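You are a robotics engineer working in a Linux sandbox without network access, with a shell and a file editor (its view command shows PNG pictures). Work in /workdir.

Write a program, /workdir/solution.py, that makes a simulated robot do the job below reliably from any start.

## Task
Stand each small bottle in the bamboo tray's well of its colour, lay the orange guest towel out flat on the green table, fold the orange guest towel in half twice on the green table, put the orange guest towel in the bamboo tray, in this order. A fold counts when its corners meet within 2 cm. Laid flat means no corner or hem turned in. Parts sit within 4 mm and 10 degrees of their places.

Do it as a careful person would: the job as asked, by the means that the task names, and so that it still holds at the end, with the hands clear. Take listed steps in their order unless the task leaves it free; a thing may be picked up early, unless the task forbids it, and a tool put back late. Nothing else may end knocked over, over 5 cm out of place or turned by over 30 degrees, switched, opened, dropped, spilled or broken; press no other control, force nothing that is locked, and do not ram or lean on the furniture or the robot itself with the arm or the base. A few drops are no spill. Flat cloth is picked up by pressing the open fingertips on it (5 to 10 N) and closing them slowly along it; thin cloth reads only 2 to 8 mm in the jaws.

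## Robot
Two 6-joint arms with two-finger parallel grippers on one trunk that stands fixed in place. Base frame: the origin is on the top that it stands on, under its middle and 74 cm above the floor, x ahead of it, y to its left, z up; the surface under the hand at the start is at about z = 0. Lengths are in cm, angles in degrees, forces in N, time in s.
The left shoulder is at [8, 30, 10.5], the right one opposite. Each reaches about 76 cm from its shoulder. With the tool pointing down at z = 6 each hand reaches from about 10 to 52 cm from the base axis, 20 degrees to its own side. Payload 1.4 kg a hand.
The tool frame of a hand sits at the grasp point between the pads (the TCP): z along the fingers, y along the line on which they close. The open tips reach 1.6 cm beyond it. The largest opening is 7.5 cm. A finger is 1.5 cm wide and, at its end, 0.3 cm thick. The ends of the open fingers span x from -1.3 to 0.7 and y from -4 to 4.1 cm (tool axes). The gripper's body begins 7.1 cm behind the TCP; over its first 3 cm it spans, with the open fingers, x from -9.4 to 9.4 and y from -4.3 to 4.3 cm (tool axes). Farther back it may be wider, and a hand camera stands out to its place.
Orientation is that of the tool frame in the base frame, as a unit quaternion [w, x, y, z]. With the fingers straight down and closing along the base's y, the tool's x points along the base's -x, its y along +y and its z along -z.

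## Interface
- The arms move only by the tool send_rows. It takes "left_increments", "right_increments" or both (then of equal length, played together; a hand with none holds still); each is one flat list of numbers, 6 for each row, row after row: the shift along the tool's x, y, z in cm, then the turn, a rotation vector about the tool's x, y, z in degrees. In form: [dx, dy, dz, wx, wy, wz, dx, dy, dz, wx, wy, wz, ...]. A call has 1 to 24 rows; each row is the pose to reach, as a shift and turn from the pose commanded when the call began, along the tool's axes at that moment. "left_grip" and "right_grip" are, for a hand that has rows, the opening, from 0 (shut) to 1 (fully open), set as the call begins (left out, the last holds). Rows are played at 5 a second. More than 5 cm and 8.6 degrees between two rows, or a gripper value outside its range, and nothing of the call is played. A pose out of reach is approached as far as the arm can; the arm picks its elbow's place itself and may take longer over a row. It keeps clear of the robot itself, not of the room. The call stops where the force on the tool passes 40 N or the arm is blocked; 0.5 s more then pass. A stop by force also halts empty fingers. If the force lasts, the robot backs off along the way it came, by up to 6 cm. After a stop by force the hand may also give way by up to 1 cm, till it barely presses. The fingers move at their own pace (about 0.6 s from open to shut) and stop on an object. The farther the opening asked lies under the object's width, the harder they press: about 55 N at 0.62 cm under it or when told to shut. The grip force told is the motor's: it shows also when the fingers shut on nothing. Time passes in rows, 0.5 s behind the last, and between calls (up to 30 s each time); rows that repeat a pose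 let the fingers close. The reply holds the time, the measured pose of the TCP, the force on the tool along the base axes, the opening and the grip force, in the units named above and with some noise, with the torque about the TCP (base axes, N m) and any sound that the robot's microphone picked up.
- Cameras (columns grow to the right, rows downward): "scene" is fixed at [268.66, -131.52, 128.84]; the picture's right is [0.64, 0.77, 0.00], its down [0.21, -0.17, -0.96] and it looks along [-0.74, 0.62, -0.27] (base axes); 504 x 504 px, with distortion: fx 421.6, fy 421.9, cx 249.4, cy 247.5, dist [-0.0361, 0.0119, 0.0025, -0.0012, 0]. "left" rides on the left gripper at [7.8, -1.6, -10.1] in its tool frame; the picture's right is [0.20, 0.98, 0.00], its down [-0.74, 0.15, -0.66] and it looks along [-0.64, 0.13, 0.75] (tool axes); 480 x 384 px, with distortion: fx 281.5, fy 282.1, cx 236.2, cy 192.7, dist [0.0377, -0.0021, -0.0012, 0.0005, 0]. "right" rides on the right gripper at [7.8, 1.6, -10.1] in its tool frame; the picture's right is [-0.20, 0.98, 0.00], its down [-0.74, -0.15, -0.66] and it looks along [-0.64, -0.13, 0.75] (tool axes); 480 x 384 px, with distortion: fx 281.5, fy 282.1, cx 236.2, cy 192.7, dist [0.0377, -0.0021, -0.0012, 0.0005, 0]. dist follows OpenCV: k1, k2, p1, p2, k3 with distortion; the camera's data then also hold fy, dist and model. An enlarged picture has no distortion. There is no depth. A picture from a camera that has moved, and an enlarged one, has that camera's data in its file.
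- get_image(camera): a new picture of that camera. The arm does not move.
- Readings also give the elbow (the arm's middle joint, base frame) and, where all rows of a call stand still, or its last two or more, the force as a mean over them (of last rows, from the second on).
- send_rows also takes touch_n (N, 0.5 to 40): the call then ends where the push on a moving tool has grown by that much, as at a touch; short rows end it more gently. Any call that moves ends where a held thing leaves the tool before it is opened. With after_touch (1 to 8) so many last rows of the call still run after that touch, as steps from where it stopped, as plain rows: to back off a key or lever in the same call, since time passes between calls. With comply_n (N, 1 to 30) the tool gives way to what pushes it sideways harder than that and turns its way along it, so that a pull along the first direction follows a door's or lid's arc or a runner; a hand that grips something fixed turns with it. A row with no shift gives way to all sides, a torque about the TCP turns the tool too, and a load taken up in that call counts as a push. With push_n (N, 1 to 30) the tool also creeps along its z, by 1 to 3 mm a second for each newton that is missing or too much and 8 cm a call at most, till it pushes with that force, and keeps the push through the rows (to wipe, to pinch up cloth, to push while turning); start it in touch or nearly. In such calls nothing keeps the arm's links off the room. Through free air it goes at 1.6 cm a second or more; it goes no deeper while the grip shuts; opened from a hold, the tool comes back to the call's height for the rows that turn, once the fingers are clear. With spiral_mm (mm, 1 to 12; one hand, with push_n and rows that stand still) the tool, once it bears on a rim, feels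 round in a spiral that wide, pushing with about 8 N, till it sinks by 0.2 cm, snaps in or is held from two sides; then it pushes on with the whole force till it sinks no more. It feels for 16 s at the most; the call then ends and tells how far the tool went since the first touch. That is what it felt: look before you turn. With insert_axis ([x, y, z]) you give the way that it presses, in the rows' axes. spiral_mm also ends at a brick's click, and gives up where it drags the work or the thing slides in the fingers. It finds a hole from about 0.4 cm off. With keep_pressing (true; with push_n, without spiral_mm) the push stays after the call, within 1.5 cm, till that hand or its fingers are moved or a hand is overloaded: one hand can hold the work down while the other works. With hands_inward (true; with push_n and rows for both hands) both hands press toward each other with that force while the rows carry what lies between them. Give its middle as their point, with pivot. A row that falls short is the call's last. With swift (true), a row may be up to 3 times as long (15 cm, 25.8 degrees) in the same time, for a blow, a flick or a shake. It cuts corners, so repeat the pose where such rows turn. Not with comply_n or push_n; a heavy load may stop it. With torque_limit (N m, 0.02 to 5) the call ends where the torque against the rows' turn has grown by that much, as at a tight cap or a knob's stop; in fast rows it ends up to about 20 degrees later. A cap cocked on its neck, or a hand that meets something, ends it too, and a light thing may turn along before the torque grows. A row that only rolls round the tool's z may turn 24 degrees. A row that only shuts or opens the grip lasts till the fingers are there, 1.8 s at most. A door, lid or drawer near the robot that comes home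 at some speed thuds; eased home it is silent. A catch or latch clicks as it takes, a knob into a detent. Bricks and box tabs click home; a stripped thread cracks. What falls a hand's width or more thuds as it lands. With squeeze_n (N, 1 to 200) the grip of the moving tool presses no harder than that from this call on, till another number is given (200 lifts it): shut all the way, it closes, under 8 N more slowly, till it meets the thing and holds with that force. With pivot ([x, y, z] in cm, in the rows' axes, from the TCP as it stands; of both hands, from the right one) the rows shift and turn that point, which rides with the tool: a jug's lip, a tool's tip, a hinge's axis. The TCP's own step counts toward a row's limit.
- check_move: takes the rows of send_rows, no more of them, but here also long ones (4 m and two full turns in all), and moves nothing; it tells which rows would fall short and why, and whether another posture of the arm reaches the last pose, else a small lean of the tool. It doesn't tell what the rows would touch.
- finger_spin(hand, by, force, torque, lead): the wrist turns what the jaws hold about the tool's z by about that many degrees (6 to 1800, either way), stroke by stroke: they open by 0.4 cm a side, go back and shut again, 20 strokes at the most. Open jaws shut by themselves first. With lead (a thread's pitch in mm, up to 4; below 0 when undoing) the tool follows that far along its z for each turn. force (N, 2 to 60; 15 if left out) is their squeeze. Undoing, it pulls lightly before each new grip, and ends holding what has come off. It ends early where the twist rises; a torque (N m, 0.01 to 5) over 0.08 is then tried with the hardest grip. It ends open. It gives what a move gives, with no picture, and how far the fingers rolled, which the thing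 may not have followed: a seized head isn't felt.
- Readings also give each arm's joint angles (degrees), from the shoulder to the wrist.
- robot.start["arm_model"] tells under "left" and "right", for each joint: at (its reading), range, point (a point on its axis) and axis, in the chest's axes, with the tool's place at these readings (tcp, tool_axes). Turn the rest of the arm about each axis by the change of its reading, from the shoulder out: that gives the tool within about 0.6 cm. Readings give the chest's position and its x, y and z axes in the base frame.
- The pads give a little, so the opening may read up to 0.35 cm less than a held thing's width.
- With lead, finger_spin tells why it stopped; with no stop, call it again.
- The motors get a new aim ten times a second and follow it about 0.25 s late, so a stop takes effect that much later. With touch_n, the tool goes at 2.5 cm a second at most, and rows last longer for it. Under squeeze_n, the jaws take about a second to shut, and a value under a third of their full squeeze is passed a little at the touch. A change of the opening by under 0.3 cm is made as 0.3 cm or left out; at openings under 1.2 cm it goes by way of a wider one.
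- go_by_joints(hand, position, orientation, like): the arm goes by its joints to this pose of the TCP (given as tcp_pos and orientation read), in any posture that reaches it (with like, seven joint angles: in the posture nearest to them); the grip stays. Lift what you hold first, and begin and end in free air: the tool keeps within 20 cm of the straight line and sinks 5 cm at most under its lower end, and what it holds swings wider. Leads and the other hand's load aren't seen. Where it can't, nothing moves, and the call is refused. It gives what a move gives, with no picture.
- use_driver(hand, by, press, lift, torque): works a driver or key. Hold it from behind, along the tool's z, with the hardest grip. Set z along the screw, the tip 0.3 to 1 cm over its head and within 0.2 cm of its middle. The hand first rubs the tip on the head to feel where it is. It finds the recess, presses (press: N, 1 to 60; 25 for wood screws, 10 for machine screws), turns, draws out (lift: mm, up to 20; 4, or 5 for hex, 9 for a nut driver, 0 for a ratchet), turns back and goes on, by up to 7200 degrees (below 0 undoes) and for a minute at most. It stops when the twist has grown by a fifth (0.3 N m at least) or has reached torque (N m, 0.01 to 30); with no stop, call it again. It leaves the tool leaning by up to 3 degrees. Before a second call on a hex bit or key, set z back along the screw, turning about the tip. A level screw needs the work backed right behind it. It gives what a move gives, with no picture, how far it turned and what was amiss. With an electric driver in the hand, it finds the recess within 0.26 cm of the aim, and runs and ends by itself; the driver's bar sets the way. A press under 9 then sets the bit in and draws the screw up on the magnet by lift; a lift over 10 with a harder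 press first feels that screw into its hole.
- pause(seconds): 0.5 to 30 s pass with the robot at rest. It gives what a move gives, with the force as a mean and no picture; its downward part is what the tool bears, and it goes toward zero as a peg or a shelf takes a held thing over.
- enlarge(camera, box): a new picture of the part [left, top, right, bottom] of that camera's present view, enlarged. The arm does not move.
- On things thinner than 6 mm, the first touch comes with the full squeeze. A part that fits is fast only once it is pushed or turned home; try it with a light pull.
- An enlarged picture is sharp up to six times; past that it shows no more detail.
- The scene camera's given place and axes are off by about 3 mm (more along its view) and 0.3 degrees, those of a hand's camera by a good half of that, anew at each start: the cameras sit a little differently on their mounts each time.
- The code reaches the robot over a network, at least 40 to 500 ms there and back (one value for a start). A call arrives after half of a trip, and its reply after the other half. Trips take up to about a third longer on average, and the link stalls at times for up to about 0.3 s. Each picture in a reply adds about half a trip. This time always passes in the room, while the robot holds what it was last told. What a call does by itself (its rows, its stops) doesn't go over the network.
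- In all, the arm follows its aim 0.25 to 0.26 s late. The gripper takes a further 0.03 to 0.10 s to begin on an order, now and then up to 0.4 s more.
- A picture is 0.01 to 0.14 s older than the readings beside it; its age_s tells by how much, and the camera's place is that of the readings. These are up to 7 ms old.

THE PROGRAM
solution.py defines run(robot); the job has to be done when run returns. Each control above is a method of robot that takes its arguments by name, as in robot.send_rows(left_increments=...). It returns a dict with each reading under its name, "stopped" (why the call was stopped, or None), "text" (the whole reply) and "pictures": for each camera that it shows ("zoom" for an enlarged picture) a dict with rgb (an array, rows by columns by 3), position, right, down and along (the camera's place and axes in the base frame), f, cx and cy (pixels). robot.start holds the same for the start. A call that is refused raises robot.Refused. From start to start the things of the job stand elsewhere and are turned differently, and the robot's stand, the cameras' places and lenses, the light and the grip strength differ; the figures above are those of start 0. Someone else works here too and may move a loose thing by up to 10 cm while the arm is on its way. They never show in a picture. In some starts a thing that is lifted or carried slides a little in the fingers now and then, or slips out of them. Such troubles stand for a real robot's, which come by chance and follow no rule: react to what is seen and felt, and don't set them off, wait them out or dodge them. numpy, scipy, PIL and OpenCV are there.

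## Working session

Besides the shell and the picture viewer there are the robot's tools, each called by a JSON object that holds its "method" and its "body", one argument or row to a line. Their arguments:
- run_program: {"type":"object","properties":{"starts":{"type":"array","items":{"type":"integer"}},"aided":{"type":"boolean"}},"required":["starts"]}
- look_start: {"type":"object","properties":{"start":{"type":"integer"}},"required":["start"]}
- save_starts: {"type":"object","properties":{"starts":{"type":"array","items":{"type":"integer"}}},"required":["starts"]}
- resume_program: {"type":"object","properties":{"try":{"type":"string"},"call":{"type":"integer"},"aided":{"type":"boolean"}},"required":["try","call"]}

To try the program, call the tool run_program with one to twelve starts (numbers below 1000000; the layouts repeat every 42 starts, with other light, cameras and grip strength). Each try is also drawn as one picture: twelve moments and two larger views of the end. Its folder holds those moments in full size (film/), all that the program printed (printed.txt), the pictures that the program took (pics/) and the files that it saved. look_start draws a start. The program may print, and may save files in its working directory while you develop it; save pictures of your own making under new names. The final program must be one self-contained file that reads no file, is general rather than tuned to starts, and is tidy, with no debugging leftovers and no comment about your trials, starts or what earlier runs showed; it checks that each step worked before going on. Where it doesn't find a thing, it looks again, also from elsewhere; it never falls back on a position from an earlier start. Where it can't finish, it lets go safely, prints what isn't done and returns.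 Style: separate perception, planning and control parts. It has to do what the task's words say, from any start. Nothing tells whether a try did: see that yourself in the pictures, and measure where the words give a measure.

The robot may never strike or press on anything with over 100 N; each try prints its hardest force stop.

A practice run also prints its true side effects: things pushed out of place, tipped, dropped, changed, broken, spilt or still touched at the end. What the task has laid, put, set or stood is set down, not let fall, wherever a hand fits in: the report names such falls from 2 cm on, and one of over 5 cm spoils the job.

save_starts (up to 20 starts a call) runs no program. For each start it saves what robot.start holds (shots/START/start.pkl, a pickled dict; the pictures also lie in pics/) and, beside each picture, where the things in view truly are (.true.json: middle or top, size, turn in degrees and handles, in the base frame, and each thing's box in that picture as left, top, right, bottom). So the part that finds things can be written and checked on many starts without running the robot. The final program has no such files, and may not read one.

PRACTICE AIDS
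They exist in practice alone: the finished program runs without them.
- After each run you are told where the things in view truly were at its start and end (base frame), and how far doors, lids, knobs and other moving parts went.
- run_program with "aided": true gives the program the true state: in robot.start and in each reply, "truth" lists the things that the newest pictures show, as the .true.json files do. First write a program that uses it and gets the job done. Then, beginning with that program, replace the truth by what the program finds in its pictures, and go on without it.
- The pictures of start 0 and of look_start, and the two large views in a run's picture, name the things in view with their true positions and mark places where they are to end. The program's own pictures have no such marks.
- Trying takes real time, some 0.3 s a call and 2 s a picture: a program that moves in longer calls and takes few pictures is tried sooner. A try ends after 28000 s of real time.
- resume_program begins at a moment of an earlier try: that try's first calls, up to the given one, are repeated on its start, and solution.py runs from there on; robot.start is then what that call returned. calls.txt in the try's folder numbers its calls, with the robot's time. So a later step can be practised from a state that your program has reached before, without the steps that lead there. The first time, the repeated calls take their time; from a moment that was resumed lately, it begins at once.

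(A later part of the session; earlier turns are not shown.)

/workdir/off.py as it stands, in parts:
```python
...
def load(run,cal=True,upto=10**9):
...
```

```bash
cd /workdir; cat src/45_skills.py src/50_survey.py src/70_main.py
```

```text
class Skills(Motion):
    """Moves that need a plan: travelling, looking, reaching down."""

    def __init__(self, robot):
        super().__init__(robot)
        self.cameras = {hand: Camera(self.arms[hand], robot.start["pictures"][hand]) for hand in HANDS}
        self.random = np.random.default_rng(0)

    def body(self, hand):
        return self.arms[hand].all_spheres(self.joints(hand), self.width(hand))

    def gap(self, hand, joints):
        """How far an arm in these postures stays from the other one."""
        return sphere_gap(self.arms[hand].all_spheres(joints), self.body(OTHER[hand])).min()

    def clearance(self, hand, floor=TRAVEL_FLOOR, **more):
        neighbour = self.body(OTHER[hand])
        return lambda joints: self.arms[hand].clearance(joints, neighbour=neighbour, floor=floor, **more)

    def rise(self, hand, height=HOVER):
        place = self.pose(hand)[0]
        if place[2] < height - 1:
            self.glide({hand: [(at_height(place, height), None)]})

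    def travel(self, hand, goal, opening=None):
        """Takes an empty hand over everything on the table to a posture."""
        self.rise(hand)
        path = plan_travel(self.joints(hand), goal, self.clearance(hand), self.random)
        moved = self.follow({hand: path}, grips=None if opening is None else {hand: opening})
        if not moved or joint_distance(self.joints(hand), goal) > 15:
            raise Setback(f"the {hand} arm was stopped on its way")

    def park(self, hand):
        """Draws an arm back to its own side."""
        try:
            self.travel(hand, parked(hand), FULL_OPENING)
        except Setback:
            self.unfold(hand)
            self.travel(hand, parked(hand), FULL_OPENING)

    def withdraw(self):
        """Parks both arms: first one that can rise freely, and of two such the one that is nearer to its own side."""
        def urgency(hand):
            place = self.pose(hand)[0]
            return min(self.gap(hand, self.line(hand, [(at_height(place, max(place[2], HOVER)), None)])[-12:]), 2), SIDE[hand] * place[1]

        for hand in sorted(HANDS, key=urgency, reverse=True):
            self.park(hand)

    def unfold(self, hand):
        """Frees an arm that has come too close to the robot: up, and away from its shoulder."""
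        arm, joints = self.arms[hand], self.joints(hand)
        tries = joints + self.random.normal(size=(300, 6)) * 12
        tries = tries[(arm.joint_margin(tries) > 2) & (arm.pose(tries)[0][:, 2] > self.pose(hand)[0][2])]
        gaps = self.clearance(hand, 0.0)(np.linspace(joints, tries, 5)[1:]).sum(axis=0)
        if len(tries):
            self.follow({hand: np.linspace(joints, tries[gaps.argmax()], 12)}, SLOW)

    def snap(self, hand):
        return View(self.cameras[hand], self.robot.get_image(camera=hand)["pictures"][hand])

    def view_from(self, hand, joints):
        self.travel(hand, joints, FULL_OPENING)
        self.hold_still([hand], 1)
        return self.snap(hand)

    def viewpoints(self, hand, targets, distances, steepness):
        """Postures to look from, with what each shows of the targets and how finely."""
        arm = self.arms[hand]
        joints = view_candidates(arm, targets, distances, steepness, self.clearance(hand), self.random)
        shown = visibility(self.cameras[hand], joints, targets, hiding=self.body(OTHER[hand]))
        return joints, shown, sharpness(arm, joints, targets)

# ======================================================================================
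# The job
# ======================================================================================


def persist(step, attempts, recover=None):
    """Runs a step until it works out, with a recovery before each new attempt."""
    for attempt in range(attempts):
        try:
            if attempt and recover:
                recover()
            return step()
        except Setback as setback:
            if attempt == attempts - 1:
                raise
            print(f"Trying again: {setback}.")


class Scene:
    """What the robot knows of the table, and the looking that keeps it up to date."""

    def __init__(self, skills):
        self.skills = skills
        self.table = self.tray = None
        self.bottles = {}

    def blocks(self, without=None):
        """The obstacles on the table, less the bottle of one colour."""
        bottles = [bottle.block() for colour, bottle in self.bottles.items() if colour != without]
        if without and self.bottles[without].stands:
            return [self.table.clutter, self.tray.block] + bottles
        clutter = self.table.clutter.without(self.bottles[without].block(), 5.5) if without else self.table.clutter
        return [clutter.without(self.tray.block, 2.5), self.tray.walls] + bottles

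    def is_seated(self, colour):
        bottle = self.bottles[colour]
        return bottle.stands and norm(bottle.foot - at_height(self.tray.wells[colour], TRAY_FLOOR)) < 0.9

    def cover(self, hand, cells, most, distances=(35, 60)):
        """Views by one hand that together show as many of these points as they can."""
        joints, shown, fineness = self.skills.viewpoints(hand, cells, distances, 45)
        shown &= fineness > 0.3
        views = []
        while len(views) < most and shown.sum(axis=1).max(initial=0) > len(cells) / 80:
            best = (shown.sum(axis=1) / len(cells) - joint_distance(joints, self.skills.joints(hand)) / 6000).argmax()
            views.append(self.skills.view_from(hand, joints[best]))
            shown = shown & ~shown[best]
        return views

    def scan(self):
        """Views of the whole workspace, each arm covering its own side."""
        views = []
        for hand in HANDS:
            cells = at_height(np.mgrid[6:66:4, -8:72:4].reshape(2, -1).T * [1, SIDE[hand]], 0)
            views += self.cover(hand, cells[norm(cells - self.skills.arms[hand].base) > 14], 5)
            self.skills.park(hand)
        return views

    def study(self, hand, places, count, distances, steepness):
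        """Views of some points from very different postures."""
        joints, shown, _ = self.skills.viewpoints(hand, places, distances, steepness)
        if not shown.any():
            return []
        share = shown.mean(axis=1)
        postures = diverse(joints[share >= 0.8 * share.max()], count, self.skills.joints(hand))
        return [self.skills.view_from(hand, posture) for posture in postures]

    def survey(self):
        """Finds the wells and the bottles, calibrates both arms on them and maps the table."""
        arms = list(self.skills.arms.values())
        scan = self.scan()
        sightings = [sighting for view in scan for sighting in sight_landmarks(view)]
        places = agreed_places(sightings)
        groups = [np.array([place for name, place in places.items() if name[0] == kind]) for kind in ("well", "cap")]
        if not all(len(group) for group in groups):
            raise Setback("the wells or the bottles are not to be seen")
        for hand in HANDS:
            near, far = sorted(groups, key=lambda group: -SIDE[hand] * group[:, 1].mean())
            views = self.study(hand, near, 9, (18, 40), 45) + self.study(hand, far, 2, (28, 50), 35)
            sightings += [sighting for view in views for sighting in sight_landmarks(view)]
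            self.skills.park(hand)
        places, misses = calibrate(arms, sightings)
        if np.mean(misses < 3) < 0.8 or len(places) < 2 * len(COLOURS):
            raise Setback("the views of the wells and the bottles do not agree")
        self.bottles = {colour: bottle_under(places["cap", colour]) for colour in COLOURS}
        self.tray = Tray({colour: places["well", colour] for colour in COLOURS}, scan)
        self.table = TableMap(scan)

    def sight_wells(self, views, reach):
        """Pairs of where a well was and where its ring, or the bottle in it, shows now."""
        pairs = []
        for view, (colour, well) in itertools.product(views, self.tray.wells.items()):
            seen = find_well(view, colour, well, reach, 0.45)
            if seen is None and self.is_seated(colour):
                seen = find_cap(view, colour, TRAY_FLOOR + BOTTLE_HEIGHT, well, reach + 1)
            if seen is not None:
                pairs.append((well[:2], seen[:2]))
        return np.array(pairs).reshape(-1, 2, 2)

    def find_tray(self):
        """Looks for the row of wells again; bottles that stand in it have moved with it."""
        seated = [colour for colour in COLOURS if self.is_seated(colour)]
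        for spread in (5, 12):
            wells = np.array(list(self.tray.wells.values()))
            hand = nearest_hand(wells.mean(axis=0))
            around = (wells[[0, -1], None] + at_height(spread * direction(np.arange(0, 360, 90)), 0)).reshape(-1, 3)
            views = self.study(hand, np.vstack([wells, around]), 3, (22, 45), 50)
            self.skills.park(hand)
            move = fit_plane_move(self.sight_wells(views, 13))
            if move is not None:
                self.tray = Tray({colour: at_height(move(well), TRAY_TOP) for colour, well in self.tray.wells.items()}, views)
                self.bottles.update({colour: Bottle(at_height(self.tray.wells[colour], TRAY_FLOOR), UP) for colour in seated})
                return views
        raise Setback("the wells are not to be seen")

    def check_wells(self):
        """Looks for each bottle whose cap does not show over its well."""
        missing = set(COLOURS)
        for _ in range(2):
            views = self.find_tray()
            for view, colour in itertools.product(views, list(missing)):
                well = self.tray.wells[colour]
                cap = find_cap(view, colour, TRAY_FLOOR + BOTTLE_HEIGHT, well, 2.0)
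                if cap is not None and norm((cap - well)[:2]) < 0.9:
                    missing.discard(colour)
            if not missing:
                return
        scan = self.scan()
        for colour in missing:
            self.find_bottle(colour, scan)

    def find_bottle(self, colour, scan):
        """Looks for a bottle where it last was, then wherever its colour shows."""
        last = self.bottles[colour].point(GRIP_HEIGHT)
        patches = [place for view in scan for place in view.patches(colour, 3.0, 25)]
        places = [last] + sorted(patches, key=lambda place: norm(place - last))
        for _ in range(4):
            if not places:
                break
            place, hand = places[0], nearest_hand(places[0])
            targets = np.vstack([plane_grid(place, 4, 4, z).reshape(-1, 3) for z in (0, BOTTLE_HEIGHT)])
            views = self.study(hand, targets, 4, (20, 36), 58)
            self.skills.park(hand)
            bottle = views and (find_standing_bottle(views, colour, place) or find_lying_bottle(views, colour, place))
            if bottle:
                self.bottles[colour] = bottle
                return
            places = [other for other in places if norm((other - place)[:2]) > 6]
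        raise Setback(f"the {colour} bottle is not to be seen")

    def review(self):
        """Maps the table anew and looks for the tray and for each bottle that is not where it was."""
        scan = self.scan()
        self.table = TableMap(scan)
        self.find_tray()
        for colour, bottle in self.bottles.items():
            caps = [find_cap(view, colour, bottle.cap[2], bottle.cap, 2.0) for view in scan if bottle.stands]
            if not self.is_seated(colour) and not any(cap is not None and norm(cap - bottle.cap) < 0.5 for cap in caps):
                self.find_bottle(colour, scan)

    def map_middle(self):
        """Maps the table between the arms anew, with second looks at what has not shown."""
        views, cells = [], at_height(np.mgrid[8:64:2, -50:51:2].reshape(2, -1).T, 0)
        cells = cells[(self.table.inside(cells) > -1) | (cells[:, 0] < 30)]
        for most in (3, 2, 1):
            for hand in HANDS:
                own = cells[cells[:, 1] * SIDE[hand] > -4]
                if len(own) > 5:
                    views += self.cover(hand, own, most)
                    self.skills.park(hand)
            self.table = TableMap(views)
            cells = self.table.unseen[::5]
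            cells = cells[(cells[:, 0] > 13) & (np.abs(cells[:, 1]) < 45) & (self.tray.side_distance(cells) > 0)]
        return views


def run(robot):
    skills = Skills(robot)
    scene = Scene(skills)
    bottles, towel = BottleWork(skills, scene), TowelWork(skills, scene)
    steps = [("finding the wells and the bottles", lambda: persist(scene.survey, 3), skills.withdraw),
             ("standing the bottles in their wells", bottles.run, bottles.free_hands),
             ("laying the towel flat, folding it and putting it in the tray", towel.run, towel.free_hands),
             ("the last check of the bottles", bottles.run, bottles.free_hands)]
    for index, (_, step, let_go) in enumerate(steps):
        try:
            step()
        except Setback as setback:
            with contextlib.suppress(Setback):
                let_go()
            print(f"Giving up: {setback}. Not done: " + "; ".join(name for name, _, _ in steps[index:]) + ".")
            return
    print("Done: the bottles stand in their wells and the folded towel lies in the tray.")
```

```bash
cd /workdir; cat src/22_map.py src/24_outline.py src/40_control.py src/30_planning.py
```

```text
MAP_STEP, MAP_ORIGIN = 0.5, np.array([-6.0, -84.0])
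MAP_CELLS = at_height(MAP_ORIGIN + np.moveaxis(np.indices((150, 345)), 0, -1) * MAP_STEP, 0)


def round_kernel(radius):
    return cv2.getStructuringElement(cv2.MORPH_ELLIPSE, (2 * radius + 1, 2 * radius + 1))


def closed(mask, radius):
    return cv2.morphologyEx(mask.astype(np.uint8), cv2.MORPH_CLOSE, round_kernel(radius)) > 0


def opened(mask, radius):
    return cv2.morphologyEx(mask.astype(np.uint8), cv2.MORPH_OPEN, round_kernel(radius)) > 0


def largest_part(mask):
    labels, count = ndimage.label(mask)
    return labels == 1 + np.bincount(labels.ravel())[1:].argmax() if count else mask


def distance_from(mask, step=MAP_STEP):
    """A function that gives the level distance of points from the marked cells; negative inside."""
    field = np.full(mask.shape, 99.0)
    if mask.any():
        field = (ndimage.distance_transform_edt(~mask) - ndimage.distance_transform_edt(mask) + mask - 0.5) * step

    def lookup(points):
        cells = (np.asarray(points)[..., :2] - MAP_ORIGIN) / step
        return ndimage.map_coordinates(field, cells.reshape(-1, 2).T, order=1, mode="nearest").reshape(cells.shape[:-1])

    return lookup


class TableMap:
    """The table from above: what is bare, what the towel covers and where other things stand."""

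    def __init__(self, views):
        bare, seen = np.zeros((2,) + MAP_CELLS.shape[:2], bool)
        towel, bamboo = np.zeros((2,) + bare.shape)
        for view in views:
            rays = view.pose[0] - MAP_CELLS
            steep = rays[..., 2] / norm(rays) > 0.45
            bare |= steep & (view.sample(view.mask("table"), MAP_CELLS) > 0.9)
            seen |= steep & (view.sample(view.lit, MAP_CELLS) > 0.9)
            towel += steep * view.sample(view.mask("towel"), MAP_CELLS)
            bamboo += steep * view.sample(view.mask("bamboo"), MAP_CELLS)
        self.towel = largest_part(opened((towel > 0.5 + bamboo) & ~bare, 2))
        free = closed(opened(closed(bare | self.towel, 2), 4), 2)
        top = np.zeros(free.shape, np.uint8)
        cv2.fillConvexPoly(top, cv2.convexHull(cv2.findNonZero(free.astype(np.uint8))), 1)
        self.room = distance_from(~free)
        self.inside = distance_from(top == 0)
        self.clutter = Block(TRAY_TOP, distance_from(opened((top > 0) & ~free, 2)))
        self.heap = Block(7.0, distance_from(self.towel))
        self.unseen = MAP_CELLS[(top > 0) & ~free & ~seen]


class Tray:
    """The bamboo tray, placed by its row of wells; `along` points from the wells to the bed."""

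    def __init__(self, wells, views):
        self.wells = dict(wells)
        places = np.array(list(wells.values()))[:, :2]
        middle = places.mean(axis=0)
        sides = np.outer([1, -1], across(np.linalg.svd(places - middle)[2][0]))
        probes = at_height(middle + sides[:, None] * np.arange(5, 25)[:, None], TRAY_FLOOR)
        self.along = sides[sum(view.sample(view.mask("bamboo"), probes).sum(axis=1) for view in views).argmax()]
        self.centre = middle + WELL_ROW_OFFSET * self.along
        self.bed = self.centre + BED_OFFSET * self.along
        self.block = Block(TRAY_TOP, self.side_distance)
        self.walls = Block(TRAY_TOP, lambda points: np.maximum(self.side_distance(points), -self.bed_distance(points)))

    def side_distance(self, points):
        return Site(self.centre, heading(self.along)).box_distance(points, (TRAY_LENGTH, TRAY_WIDTH))

    def bed_distance(self, points):
        return Site(self.bed, heading(self.along)).box_distance(points, BED_SIZE)


def looks_bare(view, spot):
    points = plane_grid(spot, 2.5, 0.5, 0)
    return view.sample(view.mask("towel") + view.mask("bamboo") / 5, points).mean() < 0.08


def fit_plane_move(pairs):
    """The turn and shift on which most (before, after) pairs of points agree, as a function, or None."""
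    def fitted(before, after):
        before, after = before @ [1, 1j], after @ [1, 1j]
        twist = np.exp(1j * np.angle(np.sum((after - after.mean()) * np.conj(before - before.mean()))))

        def move(points):
            moved = (points[..., :2] @ [1, 1j] - before.mean()) * twist + after.mean()
            return np.stack([moved.real, moved.imag], -1)

        return move

    votes = [norm(fitted(*np.stack(two, 1))(pairs[:, 0]) - pairs[:, 1]) < 0.5
             for two in itertools.combinations(pairs, 2) if norm(two[0][0] - two[1][0]) > 6]
    agreed = pairs[max(votes, key=np.sum, default=np.zeros(len(pairs), bool))]
    return fitted(agreed[:, 0], agreed[:, 1]) if len(agreed) > 3 else None


FINE_STEP = 0.2
FINE_CELLS = MAP_ORIGIN + np.moveaxis(np.indices((375, 841)), 0, -1) * FINE_STEP


@dataclass
class Corner:
    """A corner of the outline: its edges' directions, how far they run straight, and how unlike the cloth's own it is."""
    tip: np.ndarray
    edges: np.ndarray
    runs: np.ndarray
    doubt: float


@dataclass
class Sheet(Site):
    """A rectangle of cloth: its size along and across its heading, and its corners by (end, side), each 1 or -1."""
    size: np.ndarray
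    corners: dict
    raggedness: float = 0.0

    def edges(self, key):
        """The directions in which the edges run off from a corner."""
        return -np.array(key)[:, None] * direction(self.yaw + np.array([0, 90]))

    def measures(self, length, width, neatness):
        """Is it a neat rectangle of this size?"""
        tips = np.reshape(list(self.corners.values()), (2, 2, 2))
        errors = np.concatenate([norm(tips[0] - tips[1]) - length, norm(tips[:, 0] - tips[:, 1]) - width])
        return np.abs(errors).max() < neatness + 0.6 and self.raggedness < neatness


def ideal_sheet(centre, yaw, size):
    corners = {key: Site(centre, yaw).point(*np.multiply(key, size) / 2)[:2] for key in itertools.product((1, -1), repeat=2)}
    return Sheet(centre, yaw, np.array(size), corners)


def fit_line(points):
    """A point on the line, its direction from the first point to the last, and the points' scatter."""
    middle = points.mean(axis=0)
    _, spreads, axes = np.linalg.svd(points - middle, full_matrices=False)
    return middle, axes[0] * np.sign(axes[0] @ (points[-1] - points[0])), spreads[1] / np.sqrt(len(points))


def straight_run(points):
    """How far a line of points stays near its chord."""
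    offsets = points - points[0]
    for end in range(len(points) - 1, 0, -2):
        if np.abs(offsets[:end] @ across(unit(offsets[end]))).max() < 0.5 + end * FINE_STEP / 40:
            return norm(offsets[end])
    return 0.0


class Outline:
    """The towel's shape from above: what some view shows as cloth and none as the table or the tray."""

    def __init__(self, views, table, layers=1):
        self.views, self.layers = views, layers
        levels = [at_height(FINE_CELLS, TOWEL_THICKNESS * (layer - 0.5)) for layer in {1, min(layers, 2)}]
        cloth = np.max([view.sample(view.mask("towel"), levels[0]) for view in views], axis=0) > 0.5
        ground = np.max([view.sample(view.mask("ground") + view.mask("bamboo"), cells) for view in views for cells in levels], axis=0) > 0.5
        self.mask = ndimage.binary_fill_holes(largest_part(opened(cloth & ~ground & (table.inside(FINE_CELLS) > -3), 1)))
        self.area = self.mask.sum() * FINE_STEP ** 2
        if self.area < 40:
            raise Setback("the towel is not to be seen")
        self.outside = distance_from(self.mask, FINE_STEP)
        foreign = np.max([view.sample(view.lit - view.mask("towel"), levels[0]) for view in views], axis=0) > 0.9
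        self.from_ground = distance_from(ground | foreign & ~self.mask & (table.room(FINE_CELLS) < 1), FINE_STEP)
        border = max(cv2.findContours(self.mask.astype(np.uint8), cv2.RETR_EXTERNAL, cv2.CHAIN_APPROX_NONE)[0], key=len)
        border = ndimage.gaussian_filter1d(MAP_ORIGIN + border[:, 0, ::-1] * FINE_STEP, 1.0, axis=0, mode="wrap")
        self.border = evenly_spaced(border, int(norm(np.diff(border, axis=0)).sum() / FINE_STEP))
        self.is_hidden = self.from_ground(self.border) > 0.8
        self.corners = sorted(self.find_corners(), key=lambda corner: corner.doubt)

    def find_corners(self, span=15):
        before, after = np.roll(self.border, span, axis=0), np.roll(self.border, -span, axis=0)
        pointedness = (unit(before - self.border) * unit(after - self.border)).sum(axis=1)
        peaks = pointedness == ndimage.maximum_filter1d(pointedness, span + 2, mode="wrap")
        for index in np.flatnonzero(peaks & (pointedness > -0.72) & (self.outside((before + after) / 2) < 0)):
            sides = [self.border[(index + sign * np.arange(260)) % len(self.border)] for sign in (-1, 1)]
            middles, edges, scatters = map(np.array, zip(*(fit_line(side[4:22]) for side in sides)))
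            apex = middles[0] + edges[0] * np.linalg.lstsq(edges.T, middles[1] - middles[0], rcond=None)[0][0]
            bluntness = norm(apex - self.border[index])
            unseen = np.mean([self.from_ground(side[:22]) > 0.7 for side in sides])
            doubt = abs(np.degrees(np.arcsin(edges[0] @ edges[1]))) / 12 + max(bluntness - 0.3, 0) / 0.3 + scatters.sum() / 0.15 + 4 * unseen
            yield Corner(apex if bluntness < 0.7 else self.border[index], edges, np.array([straight_run(side) for side in sides]), doubt)

    def crossing(self, tip, edges):
        """Where the straight parts of two edges meet near a tip, which itself may be curled up or hidden."""
        for band in (3.0, 1.2):
            local, offsets = (self.border[~self.is_hidden] - tip) @ edges.T, []
            for run, off in (local.T, local.T[::-1]):
                near = (run > 2.5) & (run < 12) & (np.abs(off) < band)
                if near.sum() > 25:
                    offsets.append(theilslopes(off[near], run[near], method="joint")[1])
                else:
                    near = (run > 1.5) & (run < 20) & (np.abs(off) < band)
                    offsets.append(np.median(off[near]) if near.sum() > 5 else 0.0)
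            tip = tip + offsets[::-1] @ edges
        return tip

    def sheet(self, yaw):
        """The rectangle that fits the outline, headed within 45 degrees of a yaw."""
        centre, _, tilt = cv2.minAreaRect(self.border.astype(np.float32))
        frame = Site(np.array(centre), yaw + wrap(4 * (tilt - yaw)) / 4)
        box = ideal_sheet(frame.centre, frame.yaw, np.ptp(frame.local(self.border), axis=0))
        corners = {key: self.crossing(tip, box.edges(key)) for key, tip in box.corners.items()}
        tips = np.array(list(corners.values()))
        along, sideways = np.transpose(list(corners)) @ tips / 2
        polygon = tips[[0, 1, 3, 2, 0]]
        sticking_out = max(-cv2.pointPolygonTest(polygon.astype(np.float32), point, True) for point in self.border[::3].tolist())
        missing = -self.from_ground(np.vstack([tips, evenly_spaced(polygon, 200)])).min()
        return Sheet(tips.mean(axis=0), heading(along - across(sideways)), norm(np.array([along, sideways])), corners, max(sticking_out, missing))

    def step_across(self, lines, inward, colours, cloth_sides):
        """The mean rise in a mix of the colours' logarithms across lines that have cloth on their inner side, or on both."""
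        points, steps, counts = np.stack([lines + at_height(by * inward, 0) for by in (0.22, -0.22)]), 0, 0
        for view in self.views:
            cloth = view.sample(cv2.erode(view.mask("towel"), round_kernel(cloth_sides - 1)), points[:cloth_sides]).min(axis=0) > 0.9
            inner, outer = view.sample(np.log(view.image + 0.03) @ np.float32(colours), points)
            steps, counts = steps + (np.tanh(inner - outer) * cloth).sum(axis=-1), counts + cloth.sum(axis=-1)
        return steps / np.maximum(counts, lines.shape[-2])

    def top_edge(self, sheet, key, height):
        """The top layer's edge at a corner, by the shadow beside it: its end, its direction, and how far the layers below stick out."""
        tip, (back, inward) = sheet.corners[key], sheet.edges(key)
        depths, slopes, runs = np.ix_(np.arange(-2.0, 5.0, 0.1), np.arange(-0.2, 0.11, 0.02), np.arange(1.0, 8.0, 0.25))
        lines = tip + runs[..., None] * back + (depths + slopes * runs)[..., None] * inward
        side = self.step_across(at_height(lines[:, 10, :12], height - 0.7), inward, (1, -1, 0), 1).argmax()
        scores = self.step_across(at_height(lines, height), inward, (0, 1, 0), 2)
        peaks = np.argwhere((scores == ndimage.maximum_filter(scores, (9, 99))) & (scores > max(0.1, 0.4 * scores.max())))
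        depth, slope = peaks[-1] if len(peaks) else (side, 10)
        return tip + depths.flat[depth] * inward, unit(back + slopes.flat[slope] * inward), depths.flat[depth] - depths.flat[side]

    def border_near(self, point):
        distances = norm(self.border - point[:2])
        return self.border[distances < distances.min() + 4.0][::2]

    def shift_to(self, later, point, guess, reach):
        """How far the border round a point has moved in a later outline."""
        shifts = plane_grid(guess, reach, FINE_STEP / 2, 0).reshape(-1, 3)[:, :2]
        moved = shifts[:, None] + self.border_near(point)
        misfits = np.minimum(np.abs(later.outside(moved)) + np.maximum(later.from_ground(moved) - 0.8, 0), 1).mean(axis=1)
        best = (misfits + 0.15 * norm(shifts - guess) / reach).argmin()
        if not misfits[best] < 0.55:
            raise Setback("the towel is not where it was")
        return shifts[best]

# ======================================================================================
# Control: paths played as rows, touching, gripping
# ======================================================================================

ROW_TURN, ROWS_PER_CALL = 7.2, 24
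FAST, SLOW = 4.0, 1.5


class Motion:
    """Drives the arms in true poses, through their calibrated models."""

    def __init__(self, robot):
        self.robot = robot
        self.readings = robot.start
        self.arms = {hand: Arm(hand, robot.start) for hand in HANDS}

    def joints(self, hand):
        return self.arms[hand].read_joints(*tool_reading(self.readings, hand))

    def pose(self, hand):
        return self.arms[hand].pose(self.joints(hand))

    def width(self, hand):
        return self.readings[hand + "_width"]

    def force(self, hand):
        return np.array(self.readings.get(hand + "_mean force") or self.readings[hand + "_wrist_force"])

    def play(self, rows, grips=None, **options):
        """Plays up to 24 rows of joints a hand, from where the hands are; False if it was stopped."""
        for hand, joints in rows.items():
            origin, frame = tool_reading(self.readings, hand)
            places, axes = self.arms[hand].read_pose(joints)
            steps = np.hstack([(places - origin) @ frame, to_rotvec(frame.T @ axes)])
            options[hand + "_increments"] = steps.ravel().tolist()
        for hand, opening in (grips or {}).items():
            options[hand + "_grip"] = float(np.clip(opening / FULL_OPENING, 0, 1))
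        try:
            self.readings = self.robot.send_rows(**options)
        except self.robot.Refused as refusal:
            raise Setback(f"a move was refused: {refusal}") from None
        return not self.readings["stopped"]

    def follow(self, paths, pace=FAST, grips=None, **options):
        """Follows finely sampled joint paths together, at `pace` cm a row at most."""
        paths = {hand: resampled(path, 6 * len(path)) for hand, path in paths.items()}
        efforts = []
        for hand, path in paths.items():
            places, axes = self.arms[hand].read_pose(path)
            turns = norm(to_rotvec(np.swapaxes(axes[:-1], -1, -2) @ axes[1:]))
            efforts.append(np.maximum(norm(np.diff(places, axis=0)) / pace, turns / ROW_TURN))
        progress = np.concatenate([[0], np.cumsum(np.max(efforts, axis=0) + 1e-9)])
        reached = 0.0
        while reached < progress[-1]:
            last = self.call_end(paths, progress, reached)
            count = int(np.ceil(last - reached)) + 2
            speeds = np.minimum(np.minimum(np.arange(1, count + 1), np.arange(count, 0, -1)), 3)
            marks = reached + np.cumsum([0, *speeds]) / speeds.sum() * (last - reached)
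            rows = {}
            for hand, path in paths.items():
                joints = np.column_stack([np.interp(marks, progress, joint) for joint in path.T])
                rows[hand] = (joints + np.linspace(1, 0, count + 1)[:, None] ** 2 * (self.joints(hand) - joints[0]))[1:]
            if not self.play(rows, grips, **options):
                return False
            if any(norm(self.pose(hand)[0] - self.arms[hand].pose(joints[-1])[0]) > 3.5 for hand, joints in rows.items()):
                got = marks[1 + sum(joint_distance(joints, self.joints(hand)) for hand, joints in rows.items()).argmin()]
                if not reached + 1 < got < last:
                    return False
                last = got
            reached = last
        return True

    def call_end(self, paths, progress, reached):
        """How far along the paths one call may go. The robot keeps each arm clear of where the other stood as it began."""
        end, then = progress[-1], np.searchsorted(progress, reached)
        if len(paths) == 2:
            first, second = (self.arms[hand].all_spheres(path[then:], self.width(hand)) for hand, path in paths.items())
            gaps = np.minimum(sphere_gap(first, second[0]), sphere_gap(first[0], second))
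            tight = (gaps < np.minimum(1.5, sphere_gap(first, second) - 0.7)) & (progress[then:] > reached + 0.5)
            end = min(progress[then:][tight], default=end)
        calls = 1 + int((end - reached) / (ROWS_PER_CALL - 2))
        return end if calls == 1 else reached + (end - reached) / calls

    def line(self, hand, waypoints):
        """The joint path straight through (place, axes) waypoints; axes of None are kept."""
        place, axes = self.pose(hand)
        share = np.linspace(0, 1, 25)[1:, None]
        places, frames = [place[None]], [axes[None]]
        for goal, goal_axes in waypoints:
            goal_axes = axes if goal_axes is None else goal_axes
            places.append(place + share * (goal - place))
            frames.append(axes @ from_rotvec(share * to_rotvec(axes.T @ goal_axes)))
            place, axes = goal, goal_axes
        return self.arms[hand].reach(np.concatenate(places), np.concatenate(frames))

    def glide(self, waypoints, pace=FAST, grips=None, **options):
        return self.follow({hand: self.line(hand, way) for hand, way in waypoints.items()}, pace, grips, **options)

    def shift(self, shifts, pace=SLOW, grips=None, **options):
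        return self.glide({hand: [(self.pose(hand)[0] + by, None)] for hand, by in shifts.items()},
                          pace, grips, **options)

    def hold_still(self, hands, rows=3, grips=None, **options):
        return self.play({hand: np.tile(self.joints(hand), (rows, 1)) for hand in hands}, grips, **options)

    def set_jaws(self, grips, rows=3, **options):
        return self.hold_still(grips, rows, grips, **options)

    def settle(self, hand, place, axes, within=0.07):
        """Creeps up on a pose until the readings agree with it or something resists; gives the miss."""
        for _ in range(4):
            if norm(self.pose(hand)[0] - place) < within or norm(self.force(hand)) > 7:
                break
            self.glide({hand: [(place, axes)]}, SLOW)
        return norm(self.pose(hand)[0] - place)

# ======================================================================================
# Planning: where to look from and how to get there
# ======================================================================================

TRAVEL_FLOOR, TRAVEL_GAP, HOVER = 9.0, 2.0, 13.0
PARKED = np.array([0.0, -5.0, 95.0, 80.0, 0.0, 0.0])
LOADED_SHOULDER = -25.0
JOINT_COST = np.array([1.5, 1.5, 1.2, 1.0, 1.0, 0.7])


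def nearest_hand(place):
    return "left" if place[1] > 0 else "right"


def parked(hand):
    return PARKED + [25 * SIDE[hand], 0, 0, 0, 0, 0]


def joint_distance(first, second):
    return norm((first - second) * JOINT_COST)


def plan_travel(start, goal, clearance, random):
    """A joint path that keeps clear; near its ends the gap may be as small as it is there."""
    ends = np.array([start, goal])
    end_gaps = clearance(ends)

    def is_clear(joints):
        needed = np.minimum((end_gaps - 0.3 + 0.03 * joint_distance(joints[:, None], ends)).min(axis=1), TRAVEL_GAP)
        return clearance(joints) >= needed

    share = random.uniform(size=(400, 2, 1))
    nodes = start + share[:, 0] * (goal - start)
    nodes[:, 1:4] += share[:, 1] * (PARKED - nodes)[:, 1:4]
    nodes = np.clip(nodes + random.normal(size=(400, 6)) * np.linspace(2, 40, 400)[:, None], JOINT_LOW + 3, JOINT_HIGH - 3)
    nodes = np.vstack([ends, nodes[is_clear(nodes)][::2]])
    costs = joint_distance(nodes[:, None], nodes) + 5
    for _ in range(1500):
        previous = dijkstra(costs, indices=1, return_predecessors=True)[1]
        if previous[0] < 0:
            break
        route = [0]
        while route[-1] != 1:
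            route.append(previous[route[-1]])
        legs = [np.linspace(nodes[a], nodes[b], 3 + int(costs[a, b] / 4)) for a, b in zip(route, route[1:])]
        blocked = [(a, b) for a, b, leg in zip(route, route[1:], legs) if not is_clear(leg).all()]
        if not blocked:
            return np.vstack(legs)
        for a, b in blocked:
            costs[a, b] = costs[b, a] = np.inf
    raise Setback("no clear way for the arm")


def view_candidates(arm, targets, distances, steepness, clearance, random, count=30000):
    """Postures that aim the camera at the targets from above, at least `steepness` degrees steep."""
    targets = np.atleast_2d(targets)
    low, high = random.uniform(size=(2, count, 1)) ** 2 * 0.5
    aims = targets.mean(axis=0) + (low + high) * (targets[random.integers(len(targets), size=count)] - targets.mean(axis=0))
    slants = np.degrees(np.arccos(random.uniform(np.sin(np.radians(steepness)), 1, count)))
    sight = turn(2, random.uniform(0, 360, count)) @ turn(1, 180 - slants) @ turn(2, random.uniform(0, 360, count))
    places = aims - sight[..., 2] * random.uniform(*distances, (count, 1))
    cameras = sight @ turn(1, random.uniform(-25, 25, count)) @ turn(0, random.uniform(-26, 12, count))
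    axes = cameras @ arm.camera_axes.T
    joints = arm.solve(places - axes @ arm.camera_place, axes)
    joints = joints[(arm.joint_margin(joints) > 5) & (joints[:, 1] > LOADED_SHOULDER)][:2500]
    return joints[clearance(joints) > TRAVEL_GAP][:900]


def visibility(camera, joints, targets, opening=FULL_OPENING, hiding=None):
    """For each posture and target: is it inside the picture, with no finger or sphere before it?"""
    arm = camera.arm
    places, axes = arm.camera(joints)
    pixels = camera.project((places[:, None], axes), targets)
    shown = ((pixels > 14) & (pixels < [PICTURE_SIZE[0] - 14, 285])).all(axis=-1)
    spheres = arm.spheres(joints, opening)[2][:, :10]
    if hiding is not None:
        spheres = np.concatenate([spheres, np.broadcast_to(hiding, (len(joints),) + hiding.shape)], axis=1)
    rays, centres = targets - places[:, None], spheres[..., :3] - places[:, None]
    along = unit(rays) @ np.swapaxes(centres, 1, 2)
    hidden = (norm(centres)[:, None] ** 2 - along ** 2 < (spheres[:, None, :, 3] + 0.25) ** 2) & (along > 0)
    return shown & ~(hidden & (along < norm(rays)[..., None])).any(axis=-1)


def sharpness(arm, joints, targets):
    """For each posture and target, how finely the table shows there; 1 is straight down from 30 cm."""
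    rays = arm.camera(joints)[0][:, None] - targets
    return 30 * rays[..., 2] / norm(rays) ** 2


def diverse(joints, count, start):
    """Postures that differ from each other as much as possible, in a short order."""
    chosen = [int(joint_distance(joints, start).argmin())]
    while len(chosen) < min(count, len(joints)):
        chosen.append(int(norm((joints[:, None] - joints[chosen]) / joints.std(axis=0)).min(axis=1).argmax()))
    tour = [chosen.pop(0)]
    while chosen:
        tour.append(chosen.pop(int(joint_distance(joints[chosen], joints[tour[-1]]).argmin())))
    return joints[tour]
```

```bash
cd /workdir; cat t40.py; cat t93.py; cat t95.py; cat t96.py; cat build.sh; cat ed.py; ls runs 2>/dev/null | tail -5; ls -d */ | head -30
```

```text
from sim import *
class FW(TowelWork):
    def shift_seen(s,hand,point,guess=np.zeros(2),reach=2,edges=None): return guess
    def sheet(s): return s.S
    def take(s,grips,exact=True):
        super().take(grips,exact);s.note+=' ['+' '.join('%s%d/%d'%(h[0],*np.round([y[0],norm(y[1:])])) for h in grips for y in [yaw_and_slant(s.skills.pose(h)[1])])
    def carry(s,ways,*a,**k):
        super().carry(ways,*a,**k)
        for h,p in s.skills.log[-1].items(): poly(s.im,fingertips(*s.skills.arms[h].pose(p)),(0,0,255) if h=='left' else (0,0,0))
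    def let_go(s,away):
        s.note+=' >'+'/'.join('%d'%norm(yaw_and_slant(s.skills.pose(h)[1])[1:]) for h in s.held)+']';super().let_go(away)
for n in eval(sys.argv[1]):
    t=time.time();k,sc=fake_scene(n);W=FW(k,sc);S=W.site=plan_site(k.arms.values(),sc.table);W.note=f'{n} {S.centre} {S.yaw}'
    W.S=ideal_sheet(S.centre,S.yaw,SHEET_SIZES[FLAT]);W.im=canvas(sc,W.note);stage=1
    try:
        for i in range(5):
            poly(W.im,outline(W.S,W.S.size),[0,(255,60,0),(255,255,0),(255,255,255)][stage],True)
            [0,W.halve,W.quarter,W.stow][stage]();W.S=W.expected[0];W.note+=f' {W.S.centre.round()} {W.S.yaw:.0f}'
            for h in HANDS: k.q[h]=parked(h)
            k.w=dict.fromkeys(HANDS,.4)
            if stage==3: break
            stage={2:2,4:3}[W.expected[1]]
    except Setback as e: W.note+=f' FAIL{stage} {e}'
    print(W.note,f'{time.time()-t:.0f}s',flush=True);cv2.imwrite(f'view/L{n:02d}.png',W.im[...,::-1])
from sim import *
exec(open('t40.py').read().split('for n in eval')[0].split('from sim import *')[1])
for n in eval(sys.argv[1]):
    k,sc=fake_scene(n);W=FW(k,sc);W.site=plan_site(k.arms.values(),sc.table);W.note=f'{n}';W.im=canvas(sc,W.note);tr=sc.tray
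    bed=Site(tr.bed,heading(tr.along));W.S=ideal_sheet(bed.point(2,2)[:2],bed.yaw+35,SHEET_SIZES[3])
    try:
        for i in range(2):
            W.stow();W.S=W.expected[0];W.note+=f' {W.S.centre.round()} {W.S.yaw:.0f}'
            for h in HANDS: k.q[h]=parked(h)
            k.w=dict.fromkeys(HANDS,.4)
    except Setback as e: W.note+=f' FAIL {e}'
    print(W.note,flush=True)
from fake import *
import off
arms,V,L=off.load('072_start55')
scan=[v for v in V if v.n<=30]
k=Fake();sc=Scene(k);sc.table=TableMap(scan);sc.tray=Tray(L['wells'],scan);sc.bottles={};sc.find_tray=lambda:0
W=TowelWork(k,sc);W.site=Site(np.array([37.5,-7.5]),0);W.expected=ideal_sheet(W.site.centre,0,SHEET_SIZES[1]),1
ends=iter([110,155,184,209,250,275,303,341,366,366,366])
def look(t,layers=1):
    n=next(ends);vs=[v for v in V if n-16<=v.n<=n];vs=[v for v in vs if v.n>vs[-1].n-9 or 1][-3:]
    W.outline=Outline(vs,sc.table,layers);return W.outline
W.look=look;W.prepare=lambda:look(0);W.shift_seen=lambda hand,point,guess=np.zeros(2),reach=2,edges=None:guess
W.spread=lambda:0
old=W.enter
def enter(s):
    old(s);print(W.stage,W.tries,W.nips,flush=True)
    for h in HANDS: k.q[h]=parked(h)
    k.w=dict.fromkeys(HANDS,.4)
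W.enter=enter
W.run();print('done')
from fake import *
def at(run,n):
    start,log=pickle.load(open(f'runs/{run}/log.pkl','rb'));st=pickle.load(open(f'runs/{run}/state.pkl','rb'));T=pickle.load(open(f'runs/{run}/trace.pkl','rb'))
    class R: pass
    r=R();r.start=start;k=Skills(r)
    for h in HANDS:k.arms[h].set_errors(st['errors'][h])
    return k,{t[0]:t[3] for t in T}
def parts(k,h,q=None):
    a=k.arms[h];q=k.joints(h) if q is None else q;links,motors,hand=a.spheres(q,3.6);front=np.concatenate([motors,hand]);moving=np.concatenate([links[5:],front])
    G=norm(hand[:,None,:3]-links[:,:3])-hand[:,None,3]-links[:,3];i=np.unravel_index(G.argmin(),G.shape)
    return f"{h} q{q.round()} hand-links {G.min():.1f}{tuple(map(int,i))} mot {sphere_gap(motors,links[:9]):.1f} mast {sphere_gap(moving,MAST):.1f} ahead {((a.links(q)[2][0]-a.base)[:2]*direction(q[0])).sum()-4:.1f} other {sphere_gap(moving,k.body(OTHER[h]))-1:.1f} ys {yaw_and_slant(k.pose(h)[1]).round()}"
if __name__=='__main__':
  for run,ns in (('073_start116',(555,821,824,825,826,827)),('073_start123',(971,974,975,976,458,462,634)),('072_start48',(290,291,292)),('073_start113',(371,372,375,376,537,538))):
    k,T=at(run,0)
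    for n in ns:
        if n in T:
            k.readings=T[n];print(run[-3:],n,*[parts(k,h) for h in HANDS if norm(k.joints(h)-parked(h))>10],sep='\n   ')
#!/bin/bash
# build.sh [dev files...] : concatenates the sources (and dev files) into solution.py
cd /workdir; cat src/[0-9]*.py "$@" > solution.py; python3 -c "import ast;ast.parse(open('solution.py').read())"
def sub(f,a,b):
    s=open(f).read();assert s.count(a)==1,(f,a,s.count(a));open(f,'w').write(s.replace(a,b))
def between(f,a,b,new):
    s=open(f).read();i=s.index(a);j=s.index(b,i) if b else len(s);open(f,'w').write(s[:i]+new+s[j:])
073_start116
073_start121
073_start123
073_start90
073_start96
__pycache__/
ds/
exp/
pics/
runs/
shots/
src/
start0/
view/
```

```bash
cd /workdir; cp -r src /tmp/src_1245; export OMP_NUM_THREADS=1; cat > t97.py <<'E'
import pickle,glob,collections,re
C=collections.Counter()
for f in glob.glob('runs/07[23]*/trace.pkl'):
    for t in pickle.load(open(f,'rb')):
        s=t[3].get('stopped') if isinstance(t[3],dict) else None
        if s: C[re.sub(r'[-\d.]+','#',str(s))]+=1
for k,v in C.most_common(): print(v,k)
E
python3 t97.py; cat fake.py; cat sim.py; grep -n "class Blocked" -B6 -A4 src/10_geometry.py; grep -n "Blocked" src/*.py; sed -n 1,30p src/10_geometry.py; grep -n "def rated_postures" -A16 src/*.py
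```

```text
12 stopped in row # (left hand): the force on the tool passed its limit at # N (the readings are from after the stop); the commanded pose is now the measured one
9 stopped in row # (left hand): the held thing left the tool; the commanded pose is now the measured one
5 stopped in row # (right hand): the held thing left the tool; the commanded pose is now the measured one
4 stopped in row # (left hand): it sank and bears again, or is held from two sides; the commanded pose is now the measured one
2 stopped in row # (left hand): the arm was blocked (arm near the other arm); the commanded pose is now the measured one
2 stopped in row # (left hand): the force on the tool changed by as much as was asked; the commanded pose now lies on the row's line, as far along as the tool got
2 stopped in row # (right hand): the force on the tool passed its limit at # N (the readings are from after the stop); the commanded pose is now the measured one
1 stopped in row # (left hand): the arm was blocked (hand on something outside); the commanded pose is now the measured one
1 stopped in row # (left hand): the force on the tool passed its limit at # N (the readings are from after the stop) (hand on the other arm); the commanded pose is now the measured one
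1 stopped in row # (right hand): the arm was blocked (upper arm on something outside); the commanded pose is now the measured one
"""kinematic stand-in for the robot, to test plans offline"""
from off import *
A=np.array
class Fake(Skills):
    def __init__(s,n=1):
        class R: pass
        r=R();r.start=pickle.load(open(f'/workdir/shots/{n}/start.pkl','rb'));super().__init__(r)
        s.q={h:PARKED+[25*SIDE[h],0,0,0,0,0] for h in HANDS};s.w=dict.fromkeys(HANDS,.4);s.log=[]
    def joints(s,h): return s.q[h]
    def width(s,h): return s.w[h]
    def follow(s,paths,pace=0,grips=None,**o):
        for h,p in paths.items(): s.q[h]=p[-1]
        s.log.append(paths);return True
    def play(s,rows,grips=None,**o): return s.follow(rows)
class NoScene:
    def blocks(s): return []
def rect(S,a,l,sa,sl):
    return Corner(S.point(a,l)[:2],A([-sa*direction(S.yaw),-sl*across(direction(S.yaw))]),A([30,28.]),0)
def rep(k,W,tag):
    P=k.log[-1];g=min(k.arms[h].clearance(P[h],[],k.arms[OTHER[h]].all_spheres(P[OTHER[h]] if OTHER[h] in P else k.q[OTHER[h]],3.6),3.6,floor=-1.5).min() for h in P)
    print(tag,f'gap {g:.1f}',*(f'{h[0]} m {Arm.joint_margin(P[h]).min():.0f} dq {np.abs(np.diff(P[h],axis=0)).max():.0f} q {P[h][-1].round().astype(int)} ys {yaw_and_slant(k.pose(h)[1]).round().astype(int)}' for h in P))
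_pc=plan_carrying
import builtins
def plan_carrying_dbg(arms,starts,tips,yaws,gaps):
    P=_pc(arms,starts,tips,yaws,gaps);G=gaps(P)
    for i in range(0,len(P),2): print(tips[i,:,2].round(),P[i].round().astype(int).tolist(),G[i].round(1))
    return P
def dbg(): _pc.__globals__["plan_carrying"]=plan_carrying_dbg
"""offline scene from the true layout"""
from fake import *
import lay
def fake_scene(n):
    L=lay.layout(n);cells=MAP_CELLS[...,:2]
    def box(c,w,l,yaw):
        q=np.abs(Site(A(c[:2],float),yaw).local(cells));return (q[...,0]<w/2)&(q[...,1]<l/2)
    top=box(L['table'],69,119,0);b,g=L['bam'],L['grey']
    stuff=box(b['centre'],*b['size'][:2],b['yaw'])|box(g['centre'],*g['size'][:2],g['yaw'])|box((6,30),7,20,0)|box((6,-30),7,20,0)|(norm(cells)<7)
    T=TableMap.__new__(TableMap);T.room=distance_from(~top|stuff);T.inside=distance_from(~top);T.clutter=Block(TRAY_TOP,distance_from(top&stuff))
    al=direction(b['yaw']-90);al*=np.sign(al[0]);tr=Tray.__new__(Tray);tr.along=al;tr.centre=A(b['centre'][:2]);tr.bed=tr.centre+BED_OFFSET*al;tr.block=Block(TRAY_TOP,tr.side_distance);tr.walls=Block(TRAY_TOP, lambda points: np.maximum(tr.side_distance(points), -tr.bed_distance(points)))
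    tr.wells={c:at_height(tr.centre-14*al+across(al)*4.1*(i-2),2.6) for i,c in enumerate(COLOURS)}
    k=Fake();sc=Scene(k);sc.table,sc.tray=T,tr;sc.bottles={c:Bottle(at_height(w,.6),UP) for c,w in tr.wells.items()};sc.mask=top*1+stuff;sc.find_tray=lambda:0
    return k,sc
def canvas(sc,title=''):
    im=np.ascontiguousarray(A([[40,40,40],[150,175,140],[200,140,60]],np.uint8)[sc.mask][::-1,::-1][:,25:-45]);im=cv2.resize(im,None,fx=1.2,fy=1.2)
    cv2.putText(im,title,(2,12),0,.42,(255,255,255),1);return im
def px(P): P=A(P);return np.round(np.stack([(344-25-(P[...,1]+84)*2)*1.2,(149-(P[...,0]+6)*2)*1.2],-1)).astype(np.int32)
def poly(im,P,col,closed=False): cv2.polylines(im,[px(P)],closed,col,1)
def outline(S,size): return S.point(A([1,1,-1,-1])*size[0]/2,A([1,-1,-1,1])*size[1]/2)
34-
35-
36-class Setback(Exception):
37-    """A step did not work out; the caller may look again and retry."""
38-
39-
40:class Blocked(Setback):
41-    """A hand has met something where the way was thought to be clear."""
42-
43-
44-# ======================================================================================
src/10_geometry.py:40:class Blocked(Setback):
src/60_towel.py:95:            raise Blocked("something is in the way of the towel")
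src/60_towel.py:156:            raise Blocked("a hand with the towel was stopped on its way")
src/60_towel.py:189:                if isinstance(setback, Blocked):
"""Stands the bottles in their wells, spreads the towel, folds it twice and puts it in the tray.

Lengths are in cm, angles in degrees, forces in N. The parts are: geometry, perception,
planning, control and the job itself.
"""
import contextlib
import itertools
from dataclasses import dataclass
from typing import Callable

import cv2
import numpy as np
from scipy import ndimage
from scipy.interpolate import BPoly
from scipy.linalg import block_diag
from scipy.optimize import least_squares
from scipy.sparse import csr_matrix
from scipy.sparse.csgraph import dijkstra
from scipy.spatial.transform import Rotation
from scipy.stats import theilslopes

HANDS = ("left", "right")
SIDE = {"left": 1, "right": -1}
OTHER = {"left": "right", "right": "left"}
UP = np.array([0.0, 0.0, 1.0])

BOTTLE_RADIUS, BOTTLE_HEIGHT, CAP_RADIUS = 1.4, 7.8, 1.1
LABEL_FOOT, LABEL_TOP = 2.6, 4.45
GREY_TRAY_FLOOR = 0.4
TRAY_LENGTH, TRAY_WIDTH, TRAY_TOP, TRAY_FLOOR = 33.6, 21.0, 2.6, 0.6
src/32_plan_bottles.py:24:def rated_postures(arm, places, axes, clearance):
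src/32_plan_bottles.py-25-    """The joints for several tool poses, and the cost of each: infinite if out of reach or not clear of things."""
src/32_plan_bottles.py-26-    joints = arm.solve(places, axes)
src/32_plan_bottles.py-27-    hover = arm.reach(at_height(places, HOVER), axes)
src/32_plan_bottles.py-28-    margins = np.minimum(arm.joint_margin(joints), arm.joint_margin(arm.solve(places + UP, axes)))
src/32_plan_bottles.py-29-    gaps = np.minimum(clearance(joints), clearance(hover))
src/32_plan_bottles.py-30-    costs = np.abs(joints[:, 5]) / 20 + 30 * np.maximum(1.5 - gaps, 0) + np.maximum(10 - margins, 0) / 2
src/32_plan_bottles.py-31-    costs += np.maximum(LOADED_SHOULDER - hover[:, 1], 0)
src/32_plan_bottles.py-32-    costs[(margins < 2) | (gaps < 0.1) | (arm.joint_margin(hover) < 1.5)] = np.inf
src/32_plan_bottles.py-33-    return joints, costs
src/32_plan_bottles.py-34-
src/32_plan_bottles.py-35-
src/32_plan_bottles.py-36-def best_posture(arm, places, axes, clearance, extra_costs):
src/32_plan_bottles.py-37-    joints, costs = rated_postures(arm, places, axes, clearance)
src/32_plan_bottles.py-38-    if costs.min() == np.inf:
src/32_plan_bottles.py-39-        raise Setback(f"the {arm.hand} hand can't get there")
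src/32_plan_bottles.py-40-    return joints[(costs + extra_costs).argmin()]
```

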